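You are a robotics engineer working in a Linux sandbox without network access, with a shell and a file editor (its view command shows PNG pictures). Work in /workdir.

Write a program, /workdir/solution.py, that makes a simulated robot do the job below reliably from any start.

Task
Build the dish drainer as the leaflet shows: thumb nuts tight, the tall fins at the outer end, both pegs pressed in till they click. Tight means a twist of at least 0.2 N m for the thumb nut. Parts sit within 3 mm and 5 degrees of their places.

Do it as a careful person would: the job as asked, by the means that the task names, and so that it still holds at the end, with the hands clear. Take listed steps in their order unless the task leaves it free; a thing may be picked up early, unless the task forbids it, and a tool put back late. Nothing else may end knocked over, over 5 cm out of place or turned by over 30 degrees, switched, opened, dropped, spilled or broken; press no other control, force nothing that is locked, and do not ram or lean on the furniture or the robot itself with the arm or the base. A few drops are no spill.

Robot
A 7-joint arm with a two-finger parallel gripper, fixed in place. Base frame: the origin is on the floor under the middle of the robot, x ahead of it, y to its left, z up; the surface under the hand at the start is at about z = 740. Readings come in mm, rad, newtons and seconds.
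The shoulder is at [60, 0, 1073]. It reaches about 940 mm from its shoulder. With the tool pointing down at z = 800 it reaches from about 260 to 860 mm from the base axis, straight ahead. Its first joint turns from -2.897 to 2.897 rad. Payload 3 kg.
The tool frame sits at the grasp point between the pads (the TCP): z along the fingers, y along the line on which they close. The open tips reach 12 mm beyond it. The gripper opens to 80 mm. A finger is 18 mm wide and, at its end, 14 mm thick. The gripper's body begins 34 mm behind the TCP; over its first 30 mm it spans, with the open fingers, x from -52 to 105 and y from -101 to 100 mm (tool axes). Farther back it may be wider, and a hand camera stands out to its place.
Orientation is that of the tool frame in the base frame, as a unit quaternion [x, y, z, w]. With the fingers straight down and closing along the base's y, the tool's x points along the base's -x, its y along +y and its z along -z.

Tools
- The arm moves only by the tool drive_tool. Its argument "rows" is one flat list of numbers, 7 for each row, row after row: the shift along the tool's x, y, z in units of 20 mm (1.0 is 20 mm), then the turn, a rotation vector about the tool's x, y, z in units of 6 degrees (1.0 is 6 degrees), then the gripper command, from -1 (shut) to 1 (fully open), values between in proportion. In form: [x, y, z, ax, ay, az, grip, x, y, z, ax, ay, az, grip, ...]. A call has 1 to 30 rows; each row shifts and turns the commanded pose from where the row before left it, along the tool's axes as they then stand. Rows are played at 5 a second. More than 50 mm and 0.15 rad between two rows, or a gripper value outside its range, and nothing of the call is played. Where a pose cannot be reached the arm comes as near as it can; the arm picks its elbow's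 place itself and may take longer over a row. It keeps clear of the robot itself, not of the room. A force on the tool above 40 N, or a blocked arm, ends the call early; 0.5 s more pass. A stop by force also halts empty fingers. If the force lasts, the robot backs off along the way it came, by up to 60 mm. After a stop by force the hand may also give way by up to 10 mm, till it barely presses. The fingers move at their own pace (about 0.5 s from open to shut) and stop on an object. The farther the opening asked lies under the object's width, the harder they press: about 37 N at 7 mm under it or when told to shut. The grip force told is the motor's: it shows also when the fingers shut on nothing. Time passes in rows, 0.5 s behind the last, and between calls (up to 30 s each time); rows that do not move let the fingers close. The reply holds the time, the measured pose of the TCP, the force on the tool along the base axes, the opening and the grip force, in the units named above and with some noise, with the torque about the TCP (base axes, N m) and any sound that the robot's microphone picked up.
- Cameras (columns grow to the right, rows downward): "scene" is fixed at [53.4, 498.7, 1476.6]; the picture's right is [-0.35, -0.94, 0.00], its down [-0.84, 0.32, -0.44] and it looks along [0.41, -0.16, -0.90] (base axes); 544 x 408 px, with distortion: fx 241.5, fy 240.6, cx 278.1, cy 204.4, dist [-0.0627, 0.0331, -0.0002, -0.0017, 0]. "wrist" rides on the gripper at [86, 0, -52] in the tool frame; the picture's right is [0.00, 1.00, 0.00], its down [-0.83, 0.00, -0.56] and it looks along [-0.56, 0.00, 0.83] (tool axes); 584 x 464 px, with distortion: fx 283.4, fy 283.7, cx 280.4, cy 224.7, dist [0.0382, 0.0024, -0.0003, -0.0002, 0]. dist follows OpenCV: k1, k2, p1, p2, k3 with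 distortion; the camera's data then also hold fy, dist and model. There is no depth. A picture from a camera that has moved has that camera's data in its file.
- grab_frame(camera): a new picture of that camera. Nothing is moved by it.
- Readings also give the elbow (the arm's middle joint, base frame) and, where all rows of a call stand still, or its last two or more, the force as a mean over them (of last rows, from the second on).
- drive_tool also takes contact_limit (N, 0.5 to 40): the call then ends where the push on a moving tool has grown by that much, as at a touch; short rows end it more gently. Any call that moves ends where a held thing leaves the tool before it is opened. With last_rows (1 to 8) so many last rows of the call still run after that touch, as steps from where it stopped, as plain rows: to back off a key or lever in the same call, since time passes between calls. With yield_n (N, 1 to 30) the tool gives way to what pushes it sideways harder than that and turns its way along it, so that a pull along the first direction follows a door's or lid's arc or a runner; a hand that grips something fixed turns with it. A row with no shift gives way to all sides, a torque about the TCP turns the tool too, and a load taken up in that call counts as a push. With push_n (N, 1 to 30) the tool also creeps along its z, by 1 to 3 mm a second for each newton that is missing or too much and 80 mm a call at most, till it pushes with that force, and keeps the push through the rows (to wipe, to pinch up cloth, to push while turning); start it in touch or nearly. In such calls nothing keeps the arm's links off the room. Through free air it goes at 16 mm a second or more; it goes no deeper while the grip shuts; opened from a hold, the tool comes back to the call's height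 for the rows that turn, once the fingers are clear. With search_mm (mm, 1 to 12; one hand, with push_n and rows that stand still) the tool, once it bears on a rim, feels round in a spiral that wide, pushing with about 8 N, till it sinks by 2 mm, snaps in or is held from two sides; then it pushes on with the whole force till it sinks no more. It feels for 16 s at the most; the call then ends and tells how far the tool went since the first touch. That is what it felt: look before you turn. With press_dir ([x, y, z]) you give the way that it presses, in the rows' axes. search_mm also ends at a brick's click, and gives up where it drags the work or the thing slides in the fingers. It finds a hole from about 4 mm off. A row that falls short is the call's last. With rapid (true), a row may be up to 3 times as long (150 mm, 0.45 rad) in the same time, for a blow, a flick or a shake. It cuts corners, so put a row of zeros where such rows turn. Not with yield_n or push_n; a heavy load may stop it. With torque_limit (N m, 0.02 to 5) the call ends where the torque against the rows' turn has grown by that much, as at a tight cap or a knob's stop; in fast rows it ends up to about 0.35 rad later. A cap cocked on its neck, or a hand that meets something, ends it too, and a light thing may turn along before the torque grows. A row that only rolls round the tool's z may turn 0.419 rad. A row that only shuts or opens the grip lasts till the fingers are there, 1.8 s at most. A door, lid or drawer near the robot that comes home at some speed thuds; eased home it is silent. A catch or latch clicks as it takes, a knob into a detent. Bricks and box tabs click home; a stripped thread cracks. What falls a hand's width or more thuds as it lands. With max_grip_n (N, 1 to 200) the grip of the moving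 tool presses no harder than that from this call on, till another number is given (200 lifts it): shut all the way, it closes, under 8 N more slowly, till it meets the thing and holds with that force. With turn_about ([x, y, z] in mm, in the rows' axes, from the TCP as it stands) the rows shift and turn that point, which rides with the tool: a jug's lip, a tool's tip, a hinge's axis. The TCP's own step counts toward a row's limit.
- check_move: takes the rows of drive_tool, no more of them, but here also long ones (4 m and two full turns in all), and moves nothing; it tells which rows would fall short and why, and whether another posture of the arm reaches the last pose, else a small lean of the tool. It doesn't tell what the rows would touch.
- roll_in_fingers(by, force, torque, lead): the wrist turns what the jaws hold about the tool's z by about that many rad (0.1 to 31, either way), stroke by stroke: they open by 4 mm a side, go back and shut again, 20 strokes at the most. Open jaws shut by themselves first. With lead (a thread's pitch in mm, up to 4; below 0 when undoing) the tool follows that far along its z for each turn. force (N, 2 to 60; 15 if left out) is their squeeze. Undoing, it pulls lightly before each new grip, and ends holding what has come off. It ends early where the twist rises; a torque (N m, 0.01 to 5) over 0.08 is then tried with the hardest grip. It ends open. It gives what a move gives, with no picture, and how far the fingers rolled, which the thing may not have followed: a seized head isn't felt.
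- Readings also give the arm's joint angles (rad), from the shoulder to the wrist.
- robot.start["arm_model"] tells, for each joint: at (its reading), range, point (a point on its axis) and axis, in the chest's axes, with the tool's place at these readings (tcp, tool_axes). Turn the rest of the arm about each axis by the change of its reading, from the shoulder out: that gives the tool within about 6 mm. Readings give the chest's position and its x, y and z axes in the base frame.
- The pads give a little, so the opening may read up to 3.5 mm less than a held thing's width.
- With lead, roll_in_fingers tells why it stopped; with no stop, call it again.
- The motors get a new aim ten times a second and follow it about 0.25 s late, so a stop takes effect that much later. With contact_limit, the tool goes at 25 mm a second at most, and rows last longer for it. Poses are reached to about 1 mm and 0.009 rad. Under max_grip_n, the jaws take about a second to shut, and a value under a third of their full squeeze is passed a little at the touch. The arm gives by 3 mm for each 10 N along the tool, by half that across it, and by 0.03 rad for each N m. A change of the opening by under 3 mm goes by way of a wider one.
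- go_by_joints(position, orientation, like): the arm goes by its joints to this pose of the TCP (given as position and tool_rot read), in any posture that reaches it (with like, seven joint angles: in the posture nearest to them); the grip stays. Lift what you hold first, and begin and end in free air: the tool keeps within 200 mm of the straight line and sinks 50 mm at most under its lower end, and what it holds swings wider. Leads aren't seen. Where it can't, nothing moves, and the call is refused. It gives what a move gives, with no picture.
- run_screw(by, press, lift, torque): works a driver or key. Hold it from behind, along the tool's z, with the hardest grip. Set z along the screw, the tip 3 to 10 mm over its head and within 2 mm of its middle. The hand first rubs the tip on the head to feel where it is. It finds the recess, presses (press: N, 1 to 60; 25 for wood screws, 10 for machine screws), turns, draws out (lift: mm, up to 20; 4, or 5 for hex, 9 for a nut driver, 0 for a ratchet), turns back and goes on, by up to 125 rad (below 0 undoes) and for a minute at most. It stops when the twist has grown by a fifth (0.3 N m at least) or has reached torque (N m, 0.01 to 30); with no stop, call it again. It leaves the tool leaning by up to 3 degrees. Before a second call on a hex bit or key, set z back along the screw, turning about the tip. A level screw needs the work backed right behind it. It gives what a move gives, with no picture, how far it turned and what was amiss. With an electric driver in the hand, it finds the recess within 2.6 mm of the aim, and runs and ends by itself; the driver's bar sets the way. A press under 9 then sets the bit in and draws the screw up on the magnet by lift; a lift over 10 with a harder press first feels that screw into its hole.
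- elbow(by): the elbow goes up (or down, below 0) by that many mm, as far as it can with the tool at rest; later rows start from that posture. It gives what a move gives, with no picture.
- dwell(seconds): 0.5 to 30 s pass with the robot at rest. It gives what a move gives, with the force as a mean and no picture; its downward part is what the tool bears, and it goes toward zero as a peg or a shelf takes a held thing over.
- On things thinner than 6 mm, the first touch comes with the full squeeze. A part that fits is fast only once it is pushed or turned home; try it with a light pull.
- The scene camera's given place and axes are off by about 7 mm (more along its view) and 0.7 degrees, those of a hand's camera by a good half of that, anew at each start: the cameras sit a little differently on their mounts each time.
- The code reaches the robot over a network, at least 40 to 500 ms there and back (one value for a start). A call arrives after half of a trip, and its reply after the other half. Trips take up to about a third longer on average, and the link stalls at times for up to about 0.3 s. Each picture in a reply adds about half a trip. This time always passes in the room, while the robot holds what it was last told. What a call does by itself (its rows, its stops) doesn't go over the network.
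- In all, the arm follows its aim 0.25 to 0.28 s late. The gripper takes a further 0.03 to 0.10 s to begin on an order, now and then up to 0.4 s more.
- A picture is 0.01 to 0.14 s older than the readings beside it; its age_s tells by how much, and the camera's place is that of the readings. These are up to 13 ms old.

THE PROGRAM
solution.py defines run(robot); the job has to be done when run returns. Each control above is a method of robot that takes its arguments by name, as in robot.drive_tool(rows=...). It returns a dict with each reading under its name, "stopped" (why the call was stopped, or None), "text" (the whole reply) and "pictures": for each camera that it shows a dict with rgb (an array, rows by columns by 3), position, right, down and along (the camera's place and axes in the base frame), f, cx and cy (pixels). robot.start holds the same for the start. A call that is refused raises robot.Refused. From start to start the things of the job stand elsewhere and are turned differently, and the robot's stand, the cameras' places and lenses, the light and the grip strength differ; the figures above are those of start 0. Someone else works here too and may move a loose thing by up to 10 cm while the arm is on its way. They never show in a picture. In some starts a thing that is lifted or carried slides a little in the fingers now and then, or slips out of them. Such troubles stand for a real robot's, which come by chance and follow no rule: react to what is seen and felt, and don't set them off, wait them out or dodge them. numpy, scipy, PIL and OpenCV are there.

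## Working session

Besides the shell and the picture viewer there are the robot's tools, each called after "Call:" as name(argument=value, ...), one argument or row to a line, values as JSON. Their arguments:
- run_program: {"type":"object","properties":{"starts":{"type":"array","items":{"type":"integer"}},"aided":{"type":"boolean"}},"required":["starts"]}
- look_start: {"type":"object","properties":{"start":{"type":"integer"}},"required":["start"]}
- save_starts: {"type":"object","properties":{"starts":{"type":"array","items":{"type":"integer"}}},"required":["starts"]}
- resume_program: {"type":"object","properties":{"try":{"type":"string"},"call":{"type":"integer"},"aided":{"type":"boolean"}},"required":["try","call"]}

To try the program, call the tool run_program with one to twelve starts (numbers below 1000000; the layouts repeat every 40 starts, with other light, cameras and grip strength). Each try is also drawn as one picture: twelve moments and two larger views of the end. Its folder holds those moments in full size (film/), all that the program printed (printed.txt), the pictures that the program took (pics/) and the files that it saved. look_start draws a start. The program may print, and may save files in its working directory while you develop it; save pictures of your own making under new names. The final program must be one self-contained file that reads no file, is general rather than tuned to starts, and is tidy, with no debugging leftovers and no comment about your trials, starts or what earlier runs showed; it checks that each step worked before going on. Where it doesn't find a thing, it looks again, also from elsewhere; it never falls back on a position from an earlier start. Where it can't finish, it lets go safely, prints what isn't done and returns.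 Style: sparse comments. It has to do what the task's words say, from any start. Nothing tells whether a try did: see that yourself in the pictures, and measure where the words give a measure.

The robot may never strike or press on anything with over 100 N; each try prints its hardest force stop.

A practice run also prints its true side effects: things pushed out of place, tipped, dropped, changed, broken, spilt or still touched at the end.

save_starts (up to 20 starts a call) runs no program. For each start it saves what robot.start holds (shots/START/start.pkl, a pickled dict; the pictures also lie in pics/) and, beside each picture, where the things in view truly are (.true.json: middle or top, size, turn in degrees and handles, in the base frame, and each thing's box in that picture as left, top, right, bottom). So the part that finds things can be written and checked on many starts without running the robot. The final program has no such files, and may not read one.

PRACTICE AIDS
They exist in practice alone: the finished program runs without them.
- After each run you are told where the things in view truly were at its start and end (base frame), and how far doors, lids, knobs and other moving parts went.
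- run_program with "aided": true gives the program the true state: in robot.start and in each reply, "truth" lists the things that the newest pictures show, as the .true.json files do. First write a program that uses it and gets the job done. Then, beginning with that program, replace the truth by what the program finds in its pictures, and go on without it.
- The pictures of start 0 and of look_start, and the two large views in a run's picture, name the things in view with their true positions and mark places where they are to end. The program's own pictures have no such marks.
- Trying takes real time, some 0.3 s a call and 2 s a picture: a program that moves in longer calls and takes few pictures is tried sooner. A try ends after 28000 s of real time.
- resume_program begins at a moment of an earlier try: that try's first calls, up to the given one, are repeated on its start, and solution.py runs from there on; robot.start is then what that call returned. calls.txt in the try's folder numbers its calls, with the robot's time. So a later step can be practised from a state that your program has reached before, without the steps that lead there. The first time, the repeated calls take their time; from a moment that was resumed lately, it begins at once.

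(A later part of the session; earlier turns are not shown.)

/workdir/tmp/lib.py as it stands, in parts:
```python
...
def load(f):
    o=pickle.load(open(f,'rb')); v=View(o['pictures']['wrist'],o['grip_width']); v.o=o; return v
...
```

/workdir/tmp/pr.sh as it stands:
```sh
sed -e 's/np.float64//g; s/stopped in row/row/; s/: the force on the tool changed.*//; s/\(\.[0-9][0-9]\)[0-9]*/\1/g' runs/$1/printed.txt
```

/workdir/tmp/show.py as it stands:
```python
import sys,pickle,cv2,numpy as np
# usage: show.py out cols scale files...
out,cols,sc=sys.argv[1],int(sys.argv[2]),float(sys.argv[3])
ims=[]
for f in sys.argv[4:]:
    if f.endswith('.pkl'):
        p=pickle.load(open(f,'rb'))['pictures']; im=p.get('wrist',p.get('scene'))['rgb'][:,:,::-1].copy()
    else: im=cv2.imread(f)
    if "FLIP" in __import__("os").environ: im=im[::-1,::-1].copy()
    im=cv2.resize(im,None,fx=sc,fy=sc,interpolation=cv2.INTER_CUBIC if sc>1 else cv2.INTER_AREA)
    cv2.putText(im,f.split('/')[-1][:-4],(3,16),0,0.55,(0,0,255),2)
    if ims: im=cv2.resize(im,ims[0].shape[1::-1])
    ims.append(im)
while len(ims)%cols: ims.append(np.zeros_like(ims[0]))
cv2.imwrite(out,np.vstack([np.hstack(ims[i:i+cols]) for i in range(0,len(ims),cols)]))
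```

Call:
run_program(
  starts=[44,45,46,47,48,49,50,51,52,53,54,55],
  aided=true,
)

```text
start 44: the program ran to its end; ended at 660 s after 354 calls; force stops 0; side effects: none; picture: runs/019_start44/film.png
truly, at the start (base frame, mm): drainer slab middle [391.0, 440.0, 765.0], turned -38.0 degrees; notched rail middle [158.0, 396.0, 751.0], turned -76.0 degrees; notched rail middle [323.0, 181.0, 751.0], turned -47.0 degrees; tall plate fin middle [194.0, 836.0, 795.0], turned -79.0 degrees; tall plate fin middle [214.0, 736.0, 795.0], turned -79.0 degrees; tall plate fin middle [221.0, 703.0, 795.0], turned -79.0 degrees; short plate fin middle [200.0, 803.0, 779.0], turned -79.0 degrees; short plate fin middle [207.0, 769.0, 779.0], turned -79.0 degrees; short plate fin middle [227.0, 669.0, 779.0], turned -79.0 degrees; cutlery holder middle [801.0, 222.0, 781.0], turned -126.0 degrees; cutlery divider middle [501.0, 185.0, 809.0], turned -51.0 degrees; thumb nut middle [9.0, 521.0, 748.0], turned 143.0 degrees; thumb nut middle [99.0, 597.0, 748.0], turned -82.0 degrees; thumb nut middle [445.0, 23.0, 748.0], turned -130.0 degrees; thumb nut middle [588.0, -56.0, 748.0], turned -75.0 degrees; drying peg middle [536.0, 141.0, 808.0], turned 129.0 degrees
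truly, at the end (base frame, mm): drainer slab middle [390.0, 437.0, 765.0], turned -38.0 degrees; notched rail middle [305.0, 446.0, 768.0], turned -38.0 degrees; notched rail middle [360.0, 517.0, 768.0], turned -38.0 degrees; tall plate fin middle [194.0, 836.0, 795.0], turned -79.0 degrees; tall plate fin middle [301.0, 506.0, 806.0], turned -38.0 degrees; tall plate fin middle [279.0, 523.0, 806.0], turned -38.0 degrees; short plate fin middle [200.0, 803.0, 779.0], turned -79.0 degrees; short plate fin middle [207.0, 769.0, 779.0], turned -79.0 degrees; short plate fin middle [227.0, 669.0, 779.0], turned -79.0 degrees; cutlery holder middle [801.0, 222.0, 781.0], turned -126.0 degrees; cutlery divider middle [501.0, 185.0, 809.0], turned -51.0 degrees; thumb nut middle [278.0, 580.0, 787.0], turned -103.0 degrees; thumb nut middle [443.0, 453.0, 787.0], turned 54.0 degrees; thumb nut middle [388.0, 382.0, 787.0], turned 64.0 degrees; thumb nut middle [223.0, 509.0, 787.0], turned 160.0 degrees; drying peg middle [536.0, 141.0, 808.0], turned 129.0 degrees
Stopped: no tall fin is within reach. Not done: tall fin, short fin, short fin, short fin, holder, divider, peg, peg

start 45: the program ran to its end; ended at 442 s after 251 calls; force stops 0; side effects: none; picture: runs/019_start45/film.png
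truly, at the start (base frame, mm): drainer slab middle [501.0, 326.0, 765.0], turned -34.0 degrees; notched rail middle [256.0, 282.0, 751.0], turned -36.0 degrees; notched rail middle [480.0, 91.0, 751.0], turned -61.0 degrees; tall plate fin middle [235.0, 693.0, 795.0], turned -61.0 degrees; tall plate fin middle [284.0, 604.0, 795.0], turned -61.0 degrees; tall plate fin middle [301.0, 574.0, 795.0], turned -61.0 degrees; short plate fin middle [251.0, 664.0, 779.0], turned -61.0 degrees; short plate fin middle [268.0, 634.0, 779.0], turned -61.0 degrees; short plate fin middle [317.0, 544.0, 779.0], turned -61.0 degrees; cutlery holder middle [809.0, 110.0, 781.0], turned 161.0 degrees; cutlery divider middle [667.0, 76.0, 809.0], turned -46.0 degrees; thumb nut middle [130.0, 414.0, 748.0], turned 58.0 degrees; thumb nut middle [175.0, 530.0, 748.0], turned 7.0 degrees; thumb nut middle [554.0, -73.0, 748.0], turned 10.0 degrees; thumb nut middle [791.0, -65.0, 748.0], turned 34.0 degrees; drying peg middle [706.0, 36.0, 808.0], turned 134.0 degrees
truly, at the end (base frame, mm): drainer slab middle [501.0, 326.0, 765.0], turned -34.0 degrees; notched rail middle [416.0, 329.0, 768.0], turned -34.0 degrees; notched rail middle [466.0, 404.0, 768.0], turned 146.0 degrees; tall plate fin middle [235.0, 693.0, 795.0], turned -61.0 degrees; tall plate fin middle [284.0, 604.0, 795.0], turned -61.0 degrees; tall plate fin middle [301.0, 574.0, 795.0], turned -61.0 degrees; short plate fin middle [251.0, 664.0, 779.0], turned -61.0 degrees; short plate fin middle [268.0, 634.0, 779.0], turned -61.0 degrees; short plate fin middle [317.0, 544.0, 779.0], turned -61.0 degrees; cutlery holder middle [809.0, 110.0, 781.0], turned 161.0 degrees; cutlery divider middle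 [667.0, 76.0, 809.0], turned -46.0 degrees; thumb nut middle [188.0, 400.0, 748.0], turned 131.0 degrees; thumb nut middle [175.0, 530.0, 748.0], turned 7.0 degrees; thumb nut middle [329.0, 386.0, 787.0], turned -132.0 degrees; thumb nut middle [791.0, -65.0, 748.0], turned 34.0 degrees; drying peg middle [706.0, 36.0, 808.0], turned 134.0 degrees
Stopped: the nut did not catch the thread. Not done: nut, nut, nut, tall fin, tall fin, tall fin, short fin, short fin, short fin, holder, divider, peg, peg

start 46: the program ran to its end; ended at 885 s after 495 calls; force stops 0; side effects: none; picture: runs/019_start46/film.png
truly, at the start (base frame, mm): drainer slab middle [461.0, 425.0, 765.0], turned -48.0 degrees; notched rail middle [229.0, 425.0, 751.0], turned -26.0 degrees; notched rail middle [382.0, 240.0, 751.0], turned 106.0 degrees; tall plate fin middle [203.0, 777.0, 795.0], turned -55.0 degrees; tall plate fin middle [261.0, 693.0, 795.0], turned -55.0 degrees; tall plate fin middle [280.0, 665.0, 795.0], turned -55.0 degrees; short plate fin middle [222.0, 749.0, 779.0], turned -55.0 degrees; short plate fin middle [242.0, 721.0, 779.0], turned -55.0 degrees; short plate fin middle [299.0, 637.0, 779.0], turned -55.0 degrees; cutlery holder middle [714.0, 172.0, 781.0], turned 70.0 degrees; cutlery divider middle [582.0, 133.0, 809.0], turned -40.0 degrees; thumb nut middle [109.0, 530.0, 748.0], turned -44.0 degrees; thumb nut middle [67.0, 628.0, 748.0], turned -169.0 degrees; thumb nut middle [579.0, 30.0, 748.0], turned 21.0 degrees; thumb nut middle [669.0, -48.0, 748.0], turned 87.0 degrees; drying peg middle [625.0, 97.0, 808.0], turned 140.0 degrees
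truly, at the end (base frame, mm): drainer slab middle [460.0, 424.0, 765.0], turned -48.0 degrees; notched rail middle [446.0, 508.0, 768.0], turned -48.0 degrees; notched rail middle [378.0, 449.0, 768.0], turned 132.0 degrees; tall plate fin middle [403.0, 489.0, 806.0], turned -48.0 degrees; tall plate fin middle [385.0, 508.0, 806.0], turned -48.0 degrees; tall plate fin middle [367.0, 529.0, 806.0], turned -48.0 degrees; short plate fin middle [262.0, 749.0, 765.0], turned -145.0 degrees; short plate fin middle [421.0, 468.0, 790.0], turned -48.0 degrees; short plate fin middle [299.0, 638.0, 779.0], turned -55.0 degrees; cutlery holder middle [714.0, 172.0, 781.0], turned 70.0 degrees; cutlery divider middle [582.0, 133.0, 809.0], turned -40.0 degrees; thumb nut middle [310.0, 526.0, 787.0], turned 93.0 degrees; thumb nut middle [377.0, 585.0, 787.0], turned -104.0 degrees; thumb nut middle [515.0, 430.0, 787.0], turned 165.0 degrees; thumb nut middle [448.0, 370.0, 787.0], turned -121.0 degrees; drying peg middle [625.0, 97.0, 808.0], turned 140.0 degrees
Stopped: a short fin was not found. Not done: short fin, short fin, holder, divider, peg, peg

start 47: the program ran to its end; ended at 1158 s after 713 calls; force stops 0; side effects: none; picture: runs/019_start47/film.png
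truly, at the start (base frame, mm): drainer slab middle [370.0, 385.0, 765.0], turned 136.0 degrees; notched rail middle [161.0, 314.0, 751.0], turned -47.0 degrees; notched rail middle [367.0, 181.0, 751.0], turned -49.0 degrees; tall plate fin middle [136.0, 817.0, 795.0], turned -62.0 degrees; tall plate fin middle [183.0, 727.0, 795.0], turned -62.0 degrees; tall plate fin middle [199.0, 696.0, 795.0], turned -62.0 degrees; short plate fin middle [152.0, 787.0, 779.0], turned -62.0 degrees; short plate fin middle [215.0, 666.0, 779.0], turned -62.0 degrees; cutlery holder middle [746.0, 245.0, 781.0], turned -164.0 degrees; cutlery divider middle [618.0, 213.0, 809.0], turned -54.0 degrees; thumb nut middle [150.0, 511.0, 748.0], turned -164.0 degrees; thumb nut middle [57.0, 553.0, 748.0], turned 150.0 degrees; thumb nut middle [553.0, 83.0, 748.0], turned -124.0 degrees; thumb nut middle [551.0, 0.0, 748.0], turned -52.0 degrees; drying peg middle [651.0, 168.0, 808.0], turned 126.0 degrees; drying peg middle [685.0, 123.0, 808.0], turned 126.0 degrees
truly, at the end (base frame, mm): drainer slab middle [369.0, 382.0, 765.0], turned 136.0 degrees; notched rail middle [452.0, 365.0, 768.0], turned -44.0 degrees; notched rail middle [390.0, 299.0, 768.0], turned -44.0 degrees; tall plate fin middle [430.0, 323.0, 806.0], turned -44.0 degrees; tall plate fin middle [450.0, 304.0, 806.0], turned -44.0 degrees; tall plate fin middle [469.0, 286.0, 806.0], turned -44.0 degrees; short plate fin middle [373.0, 379.0, 790.0], turned -44.0 degrees; short plate fin middle [392.0, 360.0, 790.0], turned -44.0 degrees; short plate fin middle [411.0, 341.0, 790.0], turned -44.0 degrees; cutlery holder middle [254.0, 441.0, 798.0], turned 136.0 degrees; cutlery divider middle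 [254.0, 442.0, 812.0], turned -44.0 degrees; thumb nut middle [464.0, 227.0, 787.0], turned -62.0 degrees; thumb nut middle [315.0, 372.0, 787.0], turned -84.0 degrees; thumb nut middle [527.0, 292.0, 787.0], turned -65.0 degrees; drying peg middle [53.0, 469.0, 802.0], turned -140.0 degrees; drying peg middle [338.0, 472.0, 808.0], turned 172.0 degrees
Stopped: the peg did not click. Not done: peg

start 48: the program ran to its end; ended at 313 s after 171 calls; force stops 0; side effects: none; picture: runs/019_start48/film.png
truly, at the start (base frame, mm): drainer slab middle [591.0, 376.0, 765.0], turned -46.0 degrees; notched rail middle [378.0, 308.0, 751.0], turned 103.0 degrees; notched rail middle [571.0, 76.0, 751.0], turned 137.0 degrees; tall plate fin middle [290.0, 669.0, 795.0], turned -27.0 degrees; tall plate fin middle [381.0, 622.0, 795.0], turned -27.0 degrees; tall plate fin middle [411.0, 606.0, 795.0], turned -27.0 degrees; short plate fin middle [320.0, 653.0, 779.0], turned -27.0 degrees; short plate fin middle [351.0, 638.0, 779.0], turned -27.0 degrees; short plate fin middle [441.0, 591.0, 779.0], turned -27.0 degrees; cutlery holder middle [932.0, 213.0, 781.0], turned 112.0 degrees; cutlery divider middle [634.0, 141.0, 809.0], turned -53.0 degrees; thumb nut middle [231.0, 409.0, 748.0], turned 118.0 degrees; thumb nut middle [290.0, 492.0, 748.0], turned -66.0 degrees; thumb nut middle [669.0, -34.0, 748.0], turned -158.0 degrees; thumb nut middle [751.0, -1.0, 748.0], turned -51.0 degrees; drying peg middle [667.0, 96.0, 808.0], turned 127.0 degrees
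truly, at the end (base frame, mm): drainer slab middle [571.0, 388.0, 765.0], turned -46.0 degrees; notched rail middle [488.0, 409.0, 768.0], turned 134.0 degrees; notched rail middle [553.0, 471.0, 768.0], turned -46.0 degrees; tall plate fin middle [290.0, 669.0, 795.0], turned -27.0 degrees; tall plate fin middle [381.0, 622.0, 795.0], turned -27.0 degrees; tall plate fin middle [411.0, 606.0, 795.0], turned -27.0 degrees; short plate fin middle [320.0, 653.0, 779.0], turned -27.0 degrees; short plate fin middle [351.0, 638.0, 779.0], turned -27.0 degrees; short plate fin middle [441.0, 591.0, 779.0], turned -27.0 degrees; cutlery holder middle [932.0, 213.0, 781.0], turned 112.0 degrees; cutlery divider middle [634.0, 141.0, 809.0], turned -53.0 degrees; thumb nut middle [478.0, 215.0, 748.0], turned 147.0 degrees; thumb nut middle [290.0, 492.0, 748.0], turned -66.0 degrees; thumb nut middle [669.0, -34.0, 748.0], turned -158.0 degrees; thumb nut middle [751.0, -1.0, 748.0], turned -51.0 degrees; drying peg middle [667.0, 96.0, 808.0], turned 127.0 degrees
Stopped: the nut did not catch the thread. Not done: nut, nut, nut, nut, tall fin, tall fin, tall fin, short fin, short fin, short fin, holder, divider, peg, peg

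start 49: the program ran to its end; ended at 947 s after 443 calls; force stops 0; side effects: none; picture: runs/019_start49/film.png
truly, at the start (base frame, mm): drainer slab middle [573.0, 306.0, 765.0], turned -44.0 degrees; notched rail middle [295.0, 346.0, 751.0], turned -56.0 degrees; notched rail middle [554.0, 131.0, 751.0], turned -50.0 degrees; tall plate fin middle [249.0, 601.0, 795.0], turned -35.0 degrees; tall plate fin middle [333.0, 542.0, 795.0], turned -35.0 degrees; tall plate fin middle [361.0, 523.0, 795.0], turned -35.0 degrees; short plate fin middle [277.0, 581.0, 779.0], turned -35.0 degrees; short plate fin middle [305.0, 562.0, 779.0], turned -35.0 degrees; short plate fin middle [389.0, 503.0, 779.0], turned -35.0 degrees; cutlery holder middle [886.0, 258.0, 781.0], turned 70.0 degrees; cutlery divider middle [771.0, 76.0, 809.0], turned -43.0 degrees; thumb nut middle [146.0, 420.0, 748.0], turned 48.0 degrees; thumb nut middle [115.0, 467.0, 748.0], turned 130.0 degrees; thumb nut middle [611.0, -53.0, 748.0], turned -162.0 degrees; thumb nut middle [697.0, -28.0, 748.0], turned -144.0 degrees; drying peg middle [812.0, 38.0, 808.0], turned 137.0 degrees
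truly, at the end (base frame, mm): drainer slab middle [574.0, 305.0, 765.0], turned -43.0 degrees; notched rail middle [505.0, 429.0, 767.0], turned 141.0 degrees; notched rail middle [491.0, 322.0, 768.0], turned 136.0 degrees; tall plate fin middle [249.0, 601.0, 795.0], turned -35.0 degrees; tall plate fin middle [333.0, 542.0, 795.0], turned -35.0 degrees; tall plate fin middle [361.0, 523.0, 795.0], turned -35.0 degrees; short plate fin middle [277.0, 581.0, 779.0], turned -35.0 degrees; short plate fin middle [305.0, 562.0, 779.0], turned -35.0 degrees; short plate fin middle [389.0, 503.0, 779.0], turned -35.0 degrees; cutlery holder middle [886.0, 258.0, 781.0], turned 70.0 degrees; cutlery divider middle [771.0, 76.0, 809.0], turned -43.0 degrees; thumb nut middle [415.0, 394.0, 787.0], turned -160.0 degrees; thumb nut middle [566.0, 250.0, 787.0], turned 102.0 degrees; thumb nut middle [477.0, 459.0, 787.0], turned 84.0 degrees; drying peg middle [812.0, 38.0, 808.0], turned 137.0 degrees; drying peg middle [853.0, -1.0, 808.0], turned 137.0 degrees
Stopped: a nut does not get tight. Not done: nut, nut, tall fin, tall fin, tall fin, short fin, short fin, short fin, holder, divider, peg, peg

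start 50: the program ran to its end; ended at 1001 s after 562 calls; force stops 0; side effects: none; picture: runs/019_start50/film.png
truly, at the start (base frame, mm): drainer slab middle [507.0, 362.0, 765.0], turned -44.0 degrees; notched rail middle [405.0, 154.0, 751.0], turned 140.0 degrees; notched rail middle [457.0, 178.0, 751.0], turned -48.0 degrees; tall plate fin middle [271.0, 745.0, 795.0], turned -60.0 degrees; tall plate fin middle [322.0, 656.0, 795.0], turned -60.0 degrees; tall plate fin middle [339.0, 627.0, 795.0], turned -60.0 degrees; short plate fin middle [288.0, 715.0, 779.0], turned -60.0 degrees; short plate fin middle [305.0, 686.0, 779.0], turned -60.0 degrees; short plate fin middle [356.0, 597.0, 779.0], turned -60.0 degrees; cutlery holder middle [821.0, 137.0, 781.0], turned -45.0 degrees; cutlery divider middle [687.0, 90.0, 809.0], turned -39.0 degrees; thumb nut middle [213.0, 469.0, 748.0], turned 19.0 degrees; thumb nut middle [133.0, 433.0, 748.0], turned 19.0 degrees; thumb nut middle [569.0, 24.0, 748.0], turned 48.0 degrees; thumb nut middle [622.0, -20.0, 748.0], turned 7.0 degrees; drying peg middle [731.0, 55.0, 808.0], turned 141.0 degrees
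truly, at the end (base frame, mm): drainer slab middle [506.0, 359.0, 765.0], turned -44.0 degrees; notched rail middle [423.0, 378.0, 768.0], turned -44.0 degrees; notched rail middle [486.0, 443.0, 768.0], turned -44.0 degrees; tall plate fin middle [445.0, 419.0, 806.0], turned -44.0 degrees; tall plate fin middle [425.0, 438.0, 806.0], turned -44.0 degrees; tall plate fin middle [406.0, 457.0, 806.0], turned -44.0 degrees; short plate fin middle [502.0, 363.0, 790.0], turned -44.0 degrees; short plate fin middle [483.0, 382.0, 790.0], turned -44.0 degrees; short plate fin middle [463.0, 401.0, 790.0], turned -44.0 degrees; cutlery holder middle [622.0, 299.0, 798.0], turned 136.0 degrees; cutlery divider middle [622.0, 298.0, 812.0], turned -44.0 degrees; thumb nut middle [349.0, 450.0, 787.0], turned 164.0 degrees; thumb nut middle [498.0, 305.0, 787.0], turned 124.0 degrees; thumb nut middle [561.0, 369.0, 787.0], turned -163.0 degrees; drying peg middle [538.0, 271.0, 807.0], turned 157.0 degrees; drying peg middle [592.0, 218.0, 808.0], turned 171.0 degrees

start 51: the program ran to its end; ended at 1014 s after 648 calls; force stops 0; side effects: none; picture: runs/019_start51/film.png
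truly, at the start (base frame, mm): drainer slab middle [604.0, 136.0, 765.0], turned -94.0 degrees; notched rail middle [450.0, 351.0, 751.0], turned -99.0 degrees; notched rail middle [413.0, 3.0, 751.0], turned -112.0 degrees; tall plate fin middle [566.0, 574.0, 795.0], turned -62.0 degrees; tall plate fin middle [614.0, 484.0, 795.0], turned -62.0 degrees; tall plate fin middle [630.0, 454.0, 795.0], turned -62.0 degrees; short plate fin middle [582.0, 544.0, 779.0], turned -62.0 degrees; short plate fin middle [598.0, 514.0, 779.0], turned -62.0 degrees; short plate fin middle [645.0, 424.0, 779.0], turned -62.0 degrees; cutlery holder middle [783.0, -199.0, 781.0], turned 143.0 degrees; cutlery divider middle [510.0, -162.0, 809.0], turned -87.0 degrees; thumb nut middle [346.0, 394.0, 748.0], turned 64.0 degrees; thumb nut middle [359.0, 494.0, 748.0], turned -119.0 degrees; thumb nut middle [430.0, -251.0, 748.0], turned 36.0 degrees; thumb nut middle [400.0, -312.0, 748.0], turned -108.0 degrees; drying peg middle [513.0, -218.0, 808.0], turned 93.0 degrees
truly, at the end (base frame, mm): drainer slab middle [603.0, 134.0, 765.0], turned -95.0 degrees; notched rail middle [564.0, 209.0, 768.0], turned -95.0 degrees; notched rail middle [653.0, 201.0, 768.0], turned -95.0 degrees; tall plate fin middle [610.0, 218.0, 806.0], turned -95.0 degrees; tall plate fin middle [612.0, 245.0, 806.0], turned -95.0 degrees; tall plate fin middle [614.0, 272.0, 806.0], turned -95.0 degrees; short plate fin middle [604.0, 138.0, 790.0], turned -95.0 degrees; short plate fin middle [605.0, 165.0, 790.0], turned -95.0 degrees; short plate fin middle [608.0, 192.0, 790.0], turned -95.0 degrees; cutlery holder middle [631.0, 6.0, 798.0], turned 85.0 degrees; cutlery divider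 middle [630.0, 6.0, 812.0], turned -95.0 degrees; thumb nut middle [573.0, 313.0, 787.0], turned 115.0 degrees; thumb nut middle [662.0, 306.0, 787.0], turned -156.0 degrees; thumb nut middle [645.0, 98.0, 787.0], turned -139.0 degrees; thumb nut middle [556.0, 106.0, 787.0], turned 111.0 degrees; drying peg middle [549.0, -22.0, 808.0], turned 104.0 degrees

start 52: the program ran to its end; ended at 538 s after 307 calls; force stops 0; side effects: none; picture: runs/019_start52/film.png
truly, at the start (base frame, mm): drainer slab middle [583.0, 347.0, 765.0], turned -46.0 degrees; notched rail middle [512.0, 589.0, 751.0], turned -40.0 degrees; notched rail middle [417.0, 277.0, 751.0], turned 146.0 degrees; tall plate fin middle [280.0, 641.0, 795.0], turned -40.0 degrees; tall plate fin middle [358.0, 575.0, 795.0], turned -40.0 degrees; tall plate fin middle [384.0, 553.0, 795.0], turned -40.0 degrees; short plate fin middle [306.0, 619.0, 779.0], turned -40.0 degrees; short plate fin middle [332.0, 597.0, 779.0], turned -40.0 degrees; short plate fin middle [410.0, 531.0, 779.0], turned -40.0 degrees; cutlery holder middle [614.0, 79.0, 781.0], turned 87.0 degrees; cutlery divider middle [757.0, 166.0, 809.0], turned -41.0 degrees; thumb nut middle [686.0, -20.0, 748.0], turned 108.0 degrees; thumb nut middle [897.0, 51.0, 748.0], turned -72.0 degrees; drying peg middle [799.0, 129.0, 808.0], turned 139.0 degrees; drying peg middle [841.0, 92.0, 808.0], turned 139.0 degrees; fin holder middle [345.0, 586.0, 752.0], turned -40.0 degrees
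truly, at the end (base frame, mm): drainer slab middle [563.0, 362.0, 765.0], turned -47.0 degrees; notched rail middle [547.0, 445.0, 768.0], turned -46.0 degrees; notched rail middle [481.0, 384.0, 768.0], turned 133.0 degrees; tall plate fin middle [280.0, 641.0, 795.0], turned -40.0 degrees; tall plate fin middle [358.0, 575.0, 795.0], turned -40.0 degrees; tall plate fin middle [384.0, 553.0, 795.0], turned -40.0 degrees; short plate fin middle [306.0, 619.0, 779.0], turned -40.0 degrees; short plate fin middle [332.0, 597.0, 779.0], turned -40.0 degrees; short plate fin middle [410.0, 531.0, 779.0], turned -40.0 degrees; cutlery holder middle [614.0, 79.0, 781.0], turned 87.0 degrees; cutlery divider middle [757.0, 166.0, 809.0], turned -41.0 degrees; thumb nut middle [464.0, 460.0, 765.0], turned -66.0 degrees; thumb nut middle [686.0, -20.0, 748.0], turned 108.0 degrees; thumb nut middle [897.0, 51.0, 748.0], turned -72.0 degrees; drying peg middle [799.0, 129.0, 808.0], turned 139.0 degrees; drying peg middle [841.0, 92.0, 808.0], turned 139.0 degrees
Stopped: a nut does not get tight. Not done: nut, nut, nut, nut, tall fin, tall fin, tall fin, short fin, short fin, short fin, holder, divider, peg, peg

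start 53: the program ran to its end; ended at 953 s after 562 calls; force stops 0; side effects: none; picture: runs/019_start53/film.png
truly, at the start (base frame, mm): drainer slab middle [492.0, 369.0, 765.0], turned -44.0 degrees; notched rail middle [333.0, 316.0, 751.0], turned -53.0 degrees; notched rail middle [378.0, 152.0, 751.0], turned -40.0 degrees; tall plate fin middle [192.0, 735.0, 795.0], turned -57.0 degrees; tall plate fin middle [248.0, 650.0, 795.0], turned -57.0 degrees; tall plate fin middle [267.0, 621.0, 795.0], turned -57.0 degrees; short plate fin middle [211.0, 706.0, 779.0], turned -57.0 degrees; short plate fin middle [230.0, 678.0, 779.0], turned -57.0 degrees; short plate fin middle [286.0, 593.0, 779.0], turned -57.0 degrees; cutlery holder middle [797.0, 55.0, 781.0], turned -134.0 degrees; cutlery divider middle [614.0, 68.0, 809.0], turned -69.0 degrees; thumb nut middle [522.0, 87.0, 748.0], turned -141.0 degrees; thumb nut middle [591.0, -109.0, 748.0], turned -7.0 degrees; drying peg middle [634.0, 16.0, 808.0], turned 111.0 degrees; drying peg middle [654.0, -36.0, 808.0], turned 111.0 degrees; dish drainer leaflet middle [659.0, 499.0, 873.0], turned -49.0 degrees
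truly, at the end (base frame, mm): drainer slab middle [492.0, 364.0, 765.0], turned -45.0 degrees; notched rail middle [409.0, 384.0, 768.0], turned -45.0 degrees; notched rail middle [473.0, 448.0, 768.0], turned 135.0 degrees; tall plate fin middle [431.0, 425.0, 806.0], turned -45.0 degrees; tall plate fin middle [412.0, 444.0, 806.0], turned -45.0 degrees; tall plate fin middle [393.0, 463.0, 806.0], turned -45.0 degrees; short plate fin middle [488.0, 368.0, 790.0], turned -45.0 degrees; short plate fin middle [469.0, 387.0, 790.0], turned -45.0 degrees; short plate fin middle [450.0, 406.0, 790.0], turned -45.0 degrees; cutlery holder middle [608.0, 304.0, 798.0], turned -45.0 degrees; cutlery divider middle [608.0, 304.0, 812.0], turned -45.0 degrees; thumb nut middle [547.0, 374.0, 787.0], turned -28.0 degrees; thumb nut middle [483.0, 310.0, 787.0], turned 177.0 degrees; drying peg middle [576.0, 222.0, 807.0], turned 141.0 degrees; drying peg middle [523.0, 275.0, 807.0], turned 141.0 degrees; dish drainer leaflet middle [659.0, 499.0, 873.0], turned -49.0 degrees

start 54: the program ran to its end; ended at 335 s after 148 calls; force stops 1, the hardest at 40 N; side effects: none; picture: runs/019_start54/film.png
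truly, at the start (base frame, mm): drainer slab middle [410.0, 440.0, 765.0], turned -43.0 degrees; notched rail middle [206.0, 406.0, 751.0], turned -32.0 degrees; notched rail middle [294.0, 200.0, 751.0], turned -38.0 degrees; tall plate fin middle [100.0, 766.0, 795.0], turned -58.0 degrees; tall plate fin middle [154.0, 679.0, 795.0], turned -58.0 degrees; tall plate fin middle [172.0, 650.0, 795.0], turned -58.0 degrees; short plate fin middle [118.0, 737.0, 779.0], turned -58.0 degrees; short plate fin middle [136.0, 708.0, 779.0], turned -58.0 degrees; short plate fin middle [190.0, 622.0, 779.0], turned -58.0 degrees; cutlery holder middle [739.0, 324.0, 781.0], turned 18.0 degrees; cutlery divider middle [529.0, 196.0, 809.0], turned -51.0 degrees; thumb nut middle [92.0, 530.0, 748.0], turned 148.0 degrees; thumb nut middle [40.0, 602.0, 748.0], turned -134.0 degrees; thumb nut middle [433.0, 127.0, 748.0], turned -114.0 degrees; thumb nut middle [503.0, -33.0, 748.0], turned -18.0 degrees; drying peg middle [565.0, 153.0, 808.0], turned 129.0 degrees
truly, at the end (base frame, mm): drainer slab middle [420.0, 459.0, 765.0], turned -51.0 degrees; notched rail middle [340.0, 487.0, 768.0], turned -50.0 degrees; notched rail middle [409.0, 544.0, 768.0], turned -51.0 degrees; tall plate fin middle [100.0, 766.0, 795.0], turned -58.0 degrees; tall plate fin middle [154.0, 679.0, 795.0], turned -58.0 degrees; tall plate fin middle [172.0, 650.0, 795.0], turned -58.0 degrees; short plate fin middle [118.0, 737.0, 779.0], turned -58.0 degrees; short plate fin middle [136.0, 708.0, 779.0], turned -58.0 degrees; short plate fin middle [190.0, 622.0, 779.0], turned -58.0 degrees; cutlery holder middle [739.0, 324.0, 781.0], turned 18.0 degrees; cutlery divider middle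 [529.0, 196.0, 809.0], turned -51.0 degrees; thumb nut middle [40.0, 602.0, 748.0], turned -134.0 degrees; thumb nut middle [433.0, 127.0, 748.0], turned -114.0 degrees; thumb nut middle [274.0, 567.0, 787.0], turned -137.0 degrees; drying peg middle [565.0, 153.0, 808.0], turned 129.0 degrees; drying peg middle [600.0, 109.0, 808.0], turned 129.0 degrees
Stopped: a nut does not get tight. Not done: nut, nut, nut, nut, tall fin, tall fin, tall fin, short fin, short fin, short fin, holder, divider, peg, peg

start 55: the program ran to its end; ended at 484 s after 194 calls; force stops 0; side effects: none; picture: runs/019_start55/film.png
truly, at the start (base frame, mm): drainer slab middle [541.0, 402.0, 765.0], turned 136.0 degrees; notched rail middle [315.0, 350.0, 751.0], turned 107.0 degrees; notched rail middle [518.0, 95.0, 751.0], turned -32.0 degrees; tall plate fin middle [250.0, 683.0, 795.0], turned -43.0 degrees; tall plate fin middle [325.0, 613.0, 795.0], turned -43.0 degrees; tall plate fin middle [350.0, 590.0, 795.0], turned -43.0 degrees; short plate fin middle [275.0, 660.0, 779.0], turned -43.0 degrees; short plate fin middle [300.0, 637.0, 779.0], turned -43.0 degrees; short plate fin middle [375.0, 567.0, 779.0], turned -43.0 degrees; cutlery holder middle [839.0, 215.0, 781.0], turned -3.0 degrees; cutlery divider middle [697.0, 105.0, 809.0], turned -43.0 degrees; thumb nut middle [178.0, 483.0, 748.0], turned 67.0 degrees; thumb nut middle [178.0, 591.0, 748.0], turned 110.0 degrees; thumb nut middle [661.0, -52.0, 748.0], turned 69.0 degrees; thumb nut middle [628.0, -16.0, 748.0], turned 70.0 degrees; drying peg middle [738.0, 67.0, 808.0], turned 137.0 degrees
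truly, at the end (base frame, mm): drainer slab middle [541.0, 402.0, 765.0], turned 136.0 degrees; notched rail middle [624.0, 384.0, 768.0], turned 135.0 degrees; notched rail middle [570.0, 336.0, 768.0], turned 135.0 degrees; tall plate fin middle [250.0, 683.0, 795.0], turned -43.0 degrees; tall plate fin middle [325.0, 613.0, 795.0], turned -43.0 degrees; tall plate fin middle [350.0, 590.0, 795.0], turned -43.0 degrees; short plate fin middle [275.0, 660.0, 779.0], turned -43.0 degrees; short plate fin middle [300.0, 637.0, 779.0], turned -43.0 degrees; short plate fin middle [375.0, 567.0, 779.0], turned -43.0 degrees; cutlery holder middle [839.0, 215.0, 781.0], turned -3.0 degrees; cutlery divider middle [697.0, 105.0, 809.0], turned -43.0 degrees; thumb nut middle [178.0, 483.0, 748.0], turned 67.0 degrees; thumb nut middle [178.0, 591.0, 748.0], turned 110.0 degrees; thumb nut middle [661.0, -52.0, 748.0], turned 69.0 degrees; thumb nut middle [628.0, -16.0, 748.0], turned 70.0 degrees; drying peg middle [738.0, 67.0, 808.0], turned 137.0 degrees
Stopped: the rail was missed. Not done: rail, nut, nut, nut, nut, tall fin, tall fin, tall fin, short fin, short fin, short fin, holder, divider, peg, peg
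```

```bash
cd /workdir; python3 tmp/sm.py 019 | sed 's/Not done.*//' | cut -c1-140 | awk '/^==/{n=0} {if(n++<13)print}'
```

```text
== 019_start44 660 END Stopped: no tall fin is within reach. 
   nut  [p0190]  389 SETBACK the nut did not catch the thread
== 019_start45 442 END Stopped: the nut did not catch the thread. 
   rail  [p0039]  103 SETBACK the rail was missed
   rail  [p0046]  104 GONE rail [481.2 91.1 751.5]
   rail  [p0046]  104 SETBACK something has been moved
   rail  [p0052]  116 found rail [548.6 81.1 751.3] 0.92
   nut  [p0142]  280 in hand 0.81 [-0.3 -0. -0.4 0. 0. 0. ] -> 0.92 [-2.9 -0. 1.1 0. -0.4 0. ]
   nut  [p0142]  293 SETBACK the nut did not catch the thread
   nut  [p0155]  312 SETBACK the nut did not catch the thread
   nut  [p0168]  331 SETBACK the nut did not catch the thread
   nut  [p0181]  350 SETBACK the nut did not catch the thread
   nut  [p0194]  370 SETBACK the nut did not catch the thread
   nut  [p0207]  389 SETBACK the nut did not catch the thread
   nut  [p0220]  409 SETBACK the nut did not catch the thread
== 019_start46 884 END Stopped: a short fin was not found. 
   tall fin [p0406]  735 in hand 0.59 [-0. -0.1 0. 0.4 -0.1 0.2] -> 0.81 [ 2.2 -0.1 11. 0.4 -7.2 0.2]
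   short fin [p0435]  792 LOST [221.7 748.9 871.5] stopped in row 2: the held thing left the tool; the commanded pose is now the measured on
   short fin [p0435]  792 SETBACK the short fin slipped out of the fingers
== 019_start47 1158 END Stopped: the peg did not click. 
   nut  [p0150]  277 SETBACK the nut did not catch the thread
   holder  [p0451]  778 seen 0.62 [-3.6 0.2 -0. -0. 0. 0.1]
   peg  [p0529]  937 down True [2.9 2.1 8.1] [-1.1 1.8 6. ] 
   peg  [p0538]  964 down True [2.4 1.9 6. ] [-2.3 1. 8.3] 
   peg  [p0538]  977 SETBACK the peg did not click
   peg  [p0558] 1000 SETBACK the peg did not click
   peg  [p0579] 1026 SETBACK the peg did not click
   peg  [p0602] 1050 SETBACK the peg did not click
   peg  [p0623] 1074 SETBACK the peg did not click
   peg  [p0644] 1098 SETBACK the peg did not click
   peg  [p0665] 1121 SETBACK the peg did not click
   peg  [p0686] 1146 SETBACK the peg did not click
== 019_start48 313 END Stopped: the nut did not catch the thread. 
   nut  [p0062]  165 SETBACK the nut did not catch the thread
   nut  [p0075]  170 in hand 0.12 [ 0. -0. 0.1 0. 0. 0. ] -> 0.85 [ -1.7 -0. 8. 0. -12.5 0. ]
   nut  [p0075]  170 slab [-0. 0. 0.] 0.06 69
   nut  [p0075]  185 SETBACK the nut did not catch the thread
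   nut  [p0088]  190 in hand 0.00 [ 0. 0. 0. -0. 0. -0.] -> 0.77 [ 2.2 -0. 1. 0. -0.3 0. ]
   nut  [p0088]  190 slab [-0. -0. 0.] 0.16 81
   nut  [p0088]  204 SETBACK the nut did not catch the thread
   nut  [p0101]  209 slab [-0. -0. 0.] 0.16 82
   nut  [p0101]  224 SETBACK the nut did not catch the thread
   nut  [p0114]  229 slab [-0. -0. 0.] 0.15 82
   nut  [p0114]  243 SETBACK the nut did not catch the thread
   nut  [p0127]  248 in hand 0.31 [0.2 0. 0.3 0. 0.1 0. ] -> 0.81 [-1.7 0. 2.9 -0. -2. -0. ]
== 019_start49 947 END Stopped: a nut does not get tight. 
   rail  [p0022]  84 LOST [401.8 343.9 894.2] stopped in row 7: the held thing left the tool; the commanded pose is now the measured one 
   rail  [p0022]  84 SETBACK the rail slipped out of the fingers
   rail  [p0053]  136 seen 0.47 [ 0.6 -1.2 0. -0. 0. -0.9]
   rail  [p0060]  149 in hand 0.17 [-0.1 0. -0.3 0. -0.4 0.1] -> 0.50 [ 5.8 -0. -6.4 -0. -1.7 -0.1]
   rail  [p0069]  181 in hand 0.15 [-0. -0. -0. -0. -0. -0.] -> 0.64 [-9.1 0. 3.3 0. 12.5 0. ]
   rail  [p0069]  181 slab [ 0. -0. 0.] 0.00 2
   rail  [p0069]  206 down True [-0.2 -1.5 32.3] [-0.1 2.3 8.1] 
   rail  [p0078]  212 slab [ 0. 0. -0.] 0.00 4
   rail  [p0078]  236 down True [ 0.5 -0.7 33.2] [0.6 2. 5.9] 
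   rail  [p0087]  242 slab [ 0. 0. -0.] 0.00 3
   rail  [p0087]  267 down True [-1.3 -1.1 33.1] [-0.9 0. 7.3] 
   rail  [p0087]  268 SETBACK the rail did not go in
== 019_start50 1001 END 
   tall fin [p0394]  728 in hand 0.56 [ 0.1 -0.1 0.1 -0. 0.4 -0. ] -> 0.71 [-7. 0.1 3.9 -0.1 5.1 0.1]
   tall fin [p0403]  758 in hand 0.57 [-0.2 0. -0.1 0.1 -0.7 -0. ] -> 0.76 [ 4.7 -0. -1.1 0. -3.9 -0. ]
== 019_start51 1014 END 
   nut  [p0063]  148 SETBACK the nut did not catch the thread
   nut  [p0076]  166 SETBACK the nut did not catch the thread
   nut  [p0201]  344 SETBACK the nut did not catch the thread
== 019_start52 538 END Stopped: a nut does not get tight. 
   nut  [p0061]  157 SETBACK the nut did not catch the thread
   nut  [p0074]  162 in hand 0.12 [ 0.1 0. 0.1 0. -0.1 -0. ] -> 0.85 [ 2. 0. 5.1 -0. -12.3 0. ]
   nut  [p0074]  162 slab [ 0. 0.1 -0. ] 0.12 64
   nut  [p0074]  178 SETBACK the nut did not catch the thread
   nut  [p0087]  182 slab [ 0. -0. -0.] 0.29 75
   nut  [p0087]  197 SETBACK the nut did not catch the thread
   nut  [p0100]  202 slab [ 0. -0. 0.] 0.25 75
== 019_start53 953 END 
   nut  [p0253]  520 SETBACK the nut did not catch the thread
   holder  [p0480]  834 sits holder [ 1.7 -0.1 2.5 0. 0.2 -0.1] 0.80
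== 019_start54 335 END Stopped: a nut does not get tight. 
== 019_start55 484 END Stopped: the rail was missed. 
   rail  [p0027]  78 in hand 0.71 [-0.2 0. -0.2 -0. 0.1 0. ] -> 0.89 [-0.7 0. 0.4 -0. 0.5 0. ]
   rail  [p0037]  104 LOST [515.8 95.9 784.5] None 
   rail  [p0037]  104 SETBACK the rail slipped out of the fingers
   rail  [p0047]  112 found rail [504.9 74.9 751.8] 0.53
   rail  [p0049]  118 seen 0.44 [ 1. -0.9 -0. 0. -0. -0.6]
   rail  [p0056]  133 in hand 0.25 [ 0.4 0.1 0.6 -0. 0.6 0.2] -> 0.42 [ 4.4 -0.1 -1.3 -0. 1.3 -0.2]
   rail  [p0065]  159 in hand 0.42 [ 0.2 0.1 -0.3 0. 1.4 0. ] -> 0.46 [ 1.6 0. -0.9 -0. 1.5 -0. ]
   rail  [p0065]  182 down True [ 1.5 -2.5 34.2] [-0.3 0.3 7.5] 
   rail  [p0074]  186 in hand 0.42 [ 0.1 0. 0.1 -0. 0.8 -0.1] -> 0.41 [ 0.2 0. 0.1 -0. 0.8 -0.1]
   rail  [p0074]  209 down True [ 2.3 2.8 33.7] [-4. 1.2 8.9] 
   rail  [p0083]  212 in hand 0.40 [ 0.1 -0. 0.1 -0. 0.9 -0.2] -> 0.40 [-0.1 0. 0.2 -0. 1. -0.2]
   rail  [p0083]  236 down True [ 2.1 1.6 34.1] [-2.6 2. 8.2] 
```

```bash
cd /workdir && grep -h 'sweep' runs/019*/log.txt runs/018*/log.txt | sed 's/stopped in row/row/; s/: the force on//' | awk '{$1="";$2="";print}' | grep -v row | head -40 | paste - - ; echo; grep -A14 'pick nut' runs/019_start48/log.txt | head -16 | cut -c1-120;  grep -A40 'pick nut' runs/019_start54/log.txt | head -28 | cut -c1-140; grep -A9 p0142 runs/019_start45/log.txt | cut -c1-120
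```

```text
  -105.0 195.0 pull [0.1 0.2 0.1]	  0.0 145.0 pull [0.3 0.9 0.2]
  0.0 145.0 pull [-0.2 0. -0.3]	  0.0 145.0 pull [-0.7 -0.6 0.1]
  0.0 145.0 pull [-0.4 -0.3 -1.2]	  0.0 145.0 pull [ 0.1 -0.5 -0.5]
  0.0 145.0 pull [ 0.4 -0.6 -0.4]	  0.0 145.0 pull [ 0.3 0.3 -1.1]
  0.0 145.0 pull [ 0.2 -0.2 -0.7]	  -105.0 195.0 pull [ 0.6 0.2 -0.8]
  10.0 120.0 pull [-0.8 -2.5 -0.7]	  10.0 120.0 pull [0.3 0.5 0.5]
  10.0 120.0 pull [-0.3 0. -0.3]	  10.0 120.0 pull [ 0.3 -0.1 -0.3]
  10.0 120.0 pull [-0.3 0. -0.2]	  10.0 120.0 pull [-0.2 0. 0. ]
  10.0 120.0 pull [0.2 0.1 0.4]	  10.0 120.0 pull [ 0. -0.2 -0.4]
  -105.0 195.0 pull [-4.2 0.9 -1.4]	  -10.0 115.0 pull [-0.7 0. -0.9]
  -10.0 115.0 pull [-0.1 0.6 -0.2]	  -95.0 30.0 pull [0.5 0.6 0. ]
  25.0 125.0 pull [-1.9 -1.2 0.7]	  25.0 125.0 pull [-0.1 -0.2 0.6]
  25.0 125.0 pull [-0.4 0.2 0. ]	  -65.0 70.0 pull [-0.4 0.6 0.3]

 134 pick nut [232.2 407.9 748.9] grip [ 0.  0. 15.  0. -0. 90.] turn 23
 139   [p0055]
 139   seen 0.95 [0.  0.4 0.  0.  0.  0. ]
 144   width 24.9 [-0.9 -1.1  0.7] [ 0.5 -0.6 -0.3  0.1  0.1  0.1] None
 151   [p0062]
 151   in hand 0.88 [ 0.  -0.   0.1  0.   0.1  0. ]
 151   in hand 0.88 [-2.9  0.   1.9 -0.  -0.1 -0. ]
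 151   slab [ 0.  -0.   0.1] 0.99 70
 156   down False [-0.6 -0.7  5.6] [-0.2 -0.4  0.6] stopped in row 5: the force on
 162   sweep 10.0 120.0 pull [-0.8 -2.5 -0.7] 
 165   SETBACK the nut did not catch the thread
 170   [p0075]
 170   in hand 0.12 [ 0.  -0.   0.1  0.   0.   0. ]
 170   in hand 0.85 [ -1.7  -0.    8.    0.  -12.5   0. ]
 170   slab [-0.  0.  0.] 0.06 69
 133 pick nut [502.1 -34.3 748.2] grip [ 0.  0. 15.  0. -0. 15.] turn 19
 140   [p0058]
 140   seen 0.95 [ 0.2  0.2 -0.   0.   0.   0. ]
 146   width 25.1 [0.3 0.  0.3] [-1.4  0.4  0.6 -0.2 -0.1 -0.1] None
 158   [p0066]
 158   in hand 1.00 [-0.3  0.  -0.5 -0.   0.1  0. ]
 158   in hand 1.00 [ 0.6 -0.  -1.  -0.   0.8 -0. ]
 158   slab [ 0.1 -0.  -0. ] 0.92 116
 164   down False [-0.3 -0.5  6.2] [ 1.   0.  -0.3] 
 172   sweep -105.0 195.0 pull [0.3 0.1 0.6] stopped in row 3: the force on
 183   stroke 600 24.8 [-2.2  1.3 -4.9] 0.0 
 194   stroke 901 24.8 [ 1.1 -2.6 -0.4] -0.02 
 205   stroke 1202 25.0 [-0.9 -1.5  0.5] -0.02 
 215   stroke 1502 25.0 [-2.4  1.3  0.8] -0.02 
 226   stroke 1802 25.0 [-0.2 -0.2  0.3] 0.0 
 239   stroke 2102 24.9 [ 0.   0.4 -2.5] -0.02 
 251   stroke 2168 0.1 [-1.9  0.   0.1] 0.04 stopped in row 5: the torque grew by the amount asked; the c
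 262   stroke 2240 0.1 [-3.8 -1.8  0.7] 0.02 
 272   stroke 2541 0.0 [-0.6 -0.4 -0.4] 0.0 
 284   stroke 2842 0.0 [0.1 1.  1.2] 0.01 
 295   stroke 3142 0.0 [-0.2  0.1  0. ] -0.01 
 307   stroke 3443 0.3 [ 0.8  0.  -0.3] 0.01 
 319   stroke 3743 0.0 [0.3 0.1 0.7] 0.02 
 331   stroke 4044 0.1 [-0.2  0.5 -0.4] 0.03 
 335 END
 280   [p0142]
 280   in hand 0.81 [-0.3 -0.  -0.4  0.   0.   0. ]
 280   in hand 0.92 [-2.9 -0.   1.1  0.  -0.4  0. ]
 280   slab [ 0.   0.2 -0. ] 0.98 50
 284   down False [ 0.7 -0.4  9.4] [ 0.  -1.1  0. ] stopped in row 5: the force on
 290   sweep 0.0 145.0 pull [0.3 0.9 0.2] 
 293   SETBACK the nut did not catch the thread
 299   [p0155]
 299   in hand 0.92 [-0. -0. -0. -0.  0.  0.]
 299   in hand 0.92 [-0.1 -0.   0.  -0.   0.1  0. ]
```

```bash
cd /workdir && awk '$2>236 && $2<254 || /^1(0[5-9]|1[0-5]) /' runs/019_start54/calls.txt | cut -c1-330 | head -14; head -3 runs/019_start54/calls.txt | cut -c1-200; ls runs/019_start54/film
```

```text
105 238.8 s drive_tool
106 240.6 s drive_tool
107 243.9 s drive_tool
108 245.7 s drive_tool
109 249.3 s drive_tool
110 250.8 s drive_tool
111 252.0 s drive_tool
112 253.4 s drive_tool
113 254.4 s drive_tool
114 255.6 s drive_tool
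115 262.1 s drive_tool
1 4.1 s drive_tool
2 4.4 s grab_frame
3 6.9 s drive_tool
00_0s.png
01_18s.png
02_75s.png
03_87s.png
04_105s.png
05_128s.png
06_158s.png
07_188s.png
08_222s.png
09_249s.png
10_296s.png
11_335s.png
```

```bash
cd /workdir && python3 tmp/show.py tmp/v.png 3 1 runs/019_start54/film/{08_222s,09_249s,10_296s}.png; python3 - <<'E'
import pickle,glob,numpy as np
o=pickle.load(open('/workdir/runs/019_start54/p0066.pkl','rb'))
for k,p,s in o['parts']:
    if k in('slab','rack','leaflet','stand'): print(k,p[:3,3].round(),np.degrees(np.arctan2(p[1,0],p[0,0])).round())
print(o['joint angles'],o['elbow'])
E
```

```text
slab [409. 438. 757.] -43.0
leaflet [489. 558. 740.] 46.0
rack [144. 692. 741.] 122.0
stand [564. 151. 740.] 129.0
[0.663, 0.51, 0.541, 2.155, -0.463, 0.593, -3.091] [204.0, 168.3, 1314.6]
```

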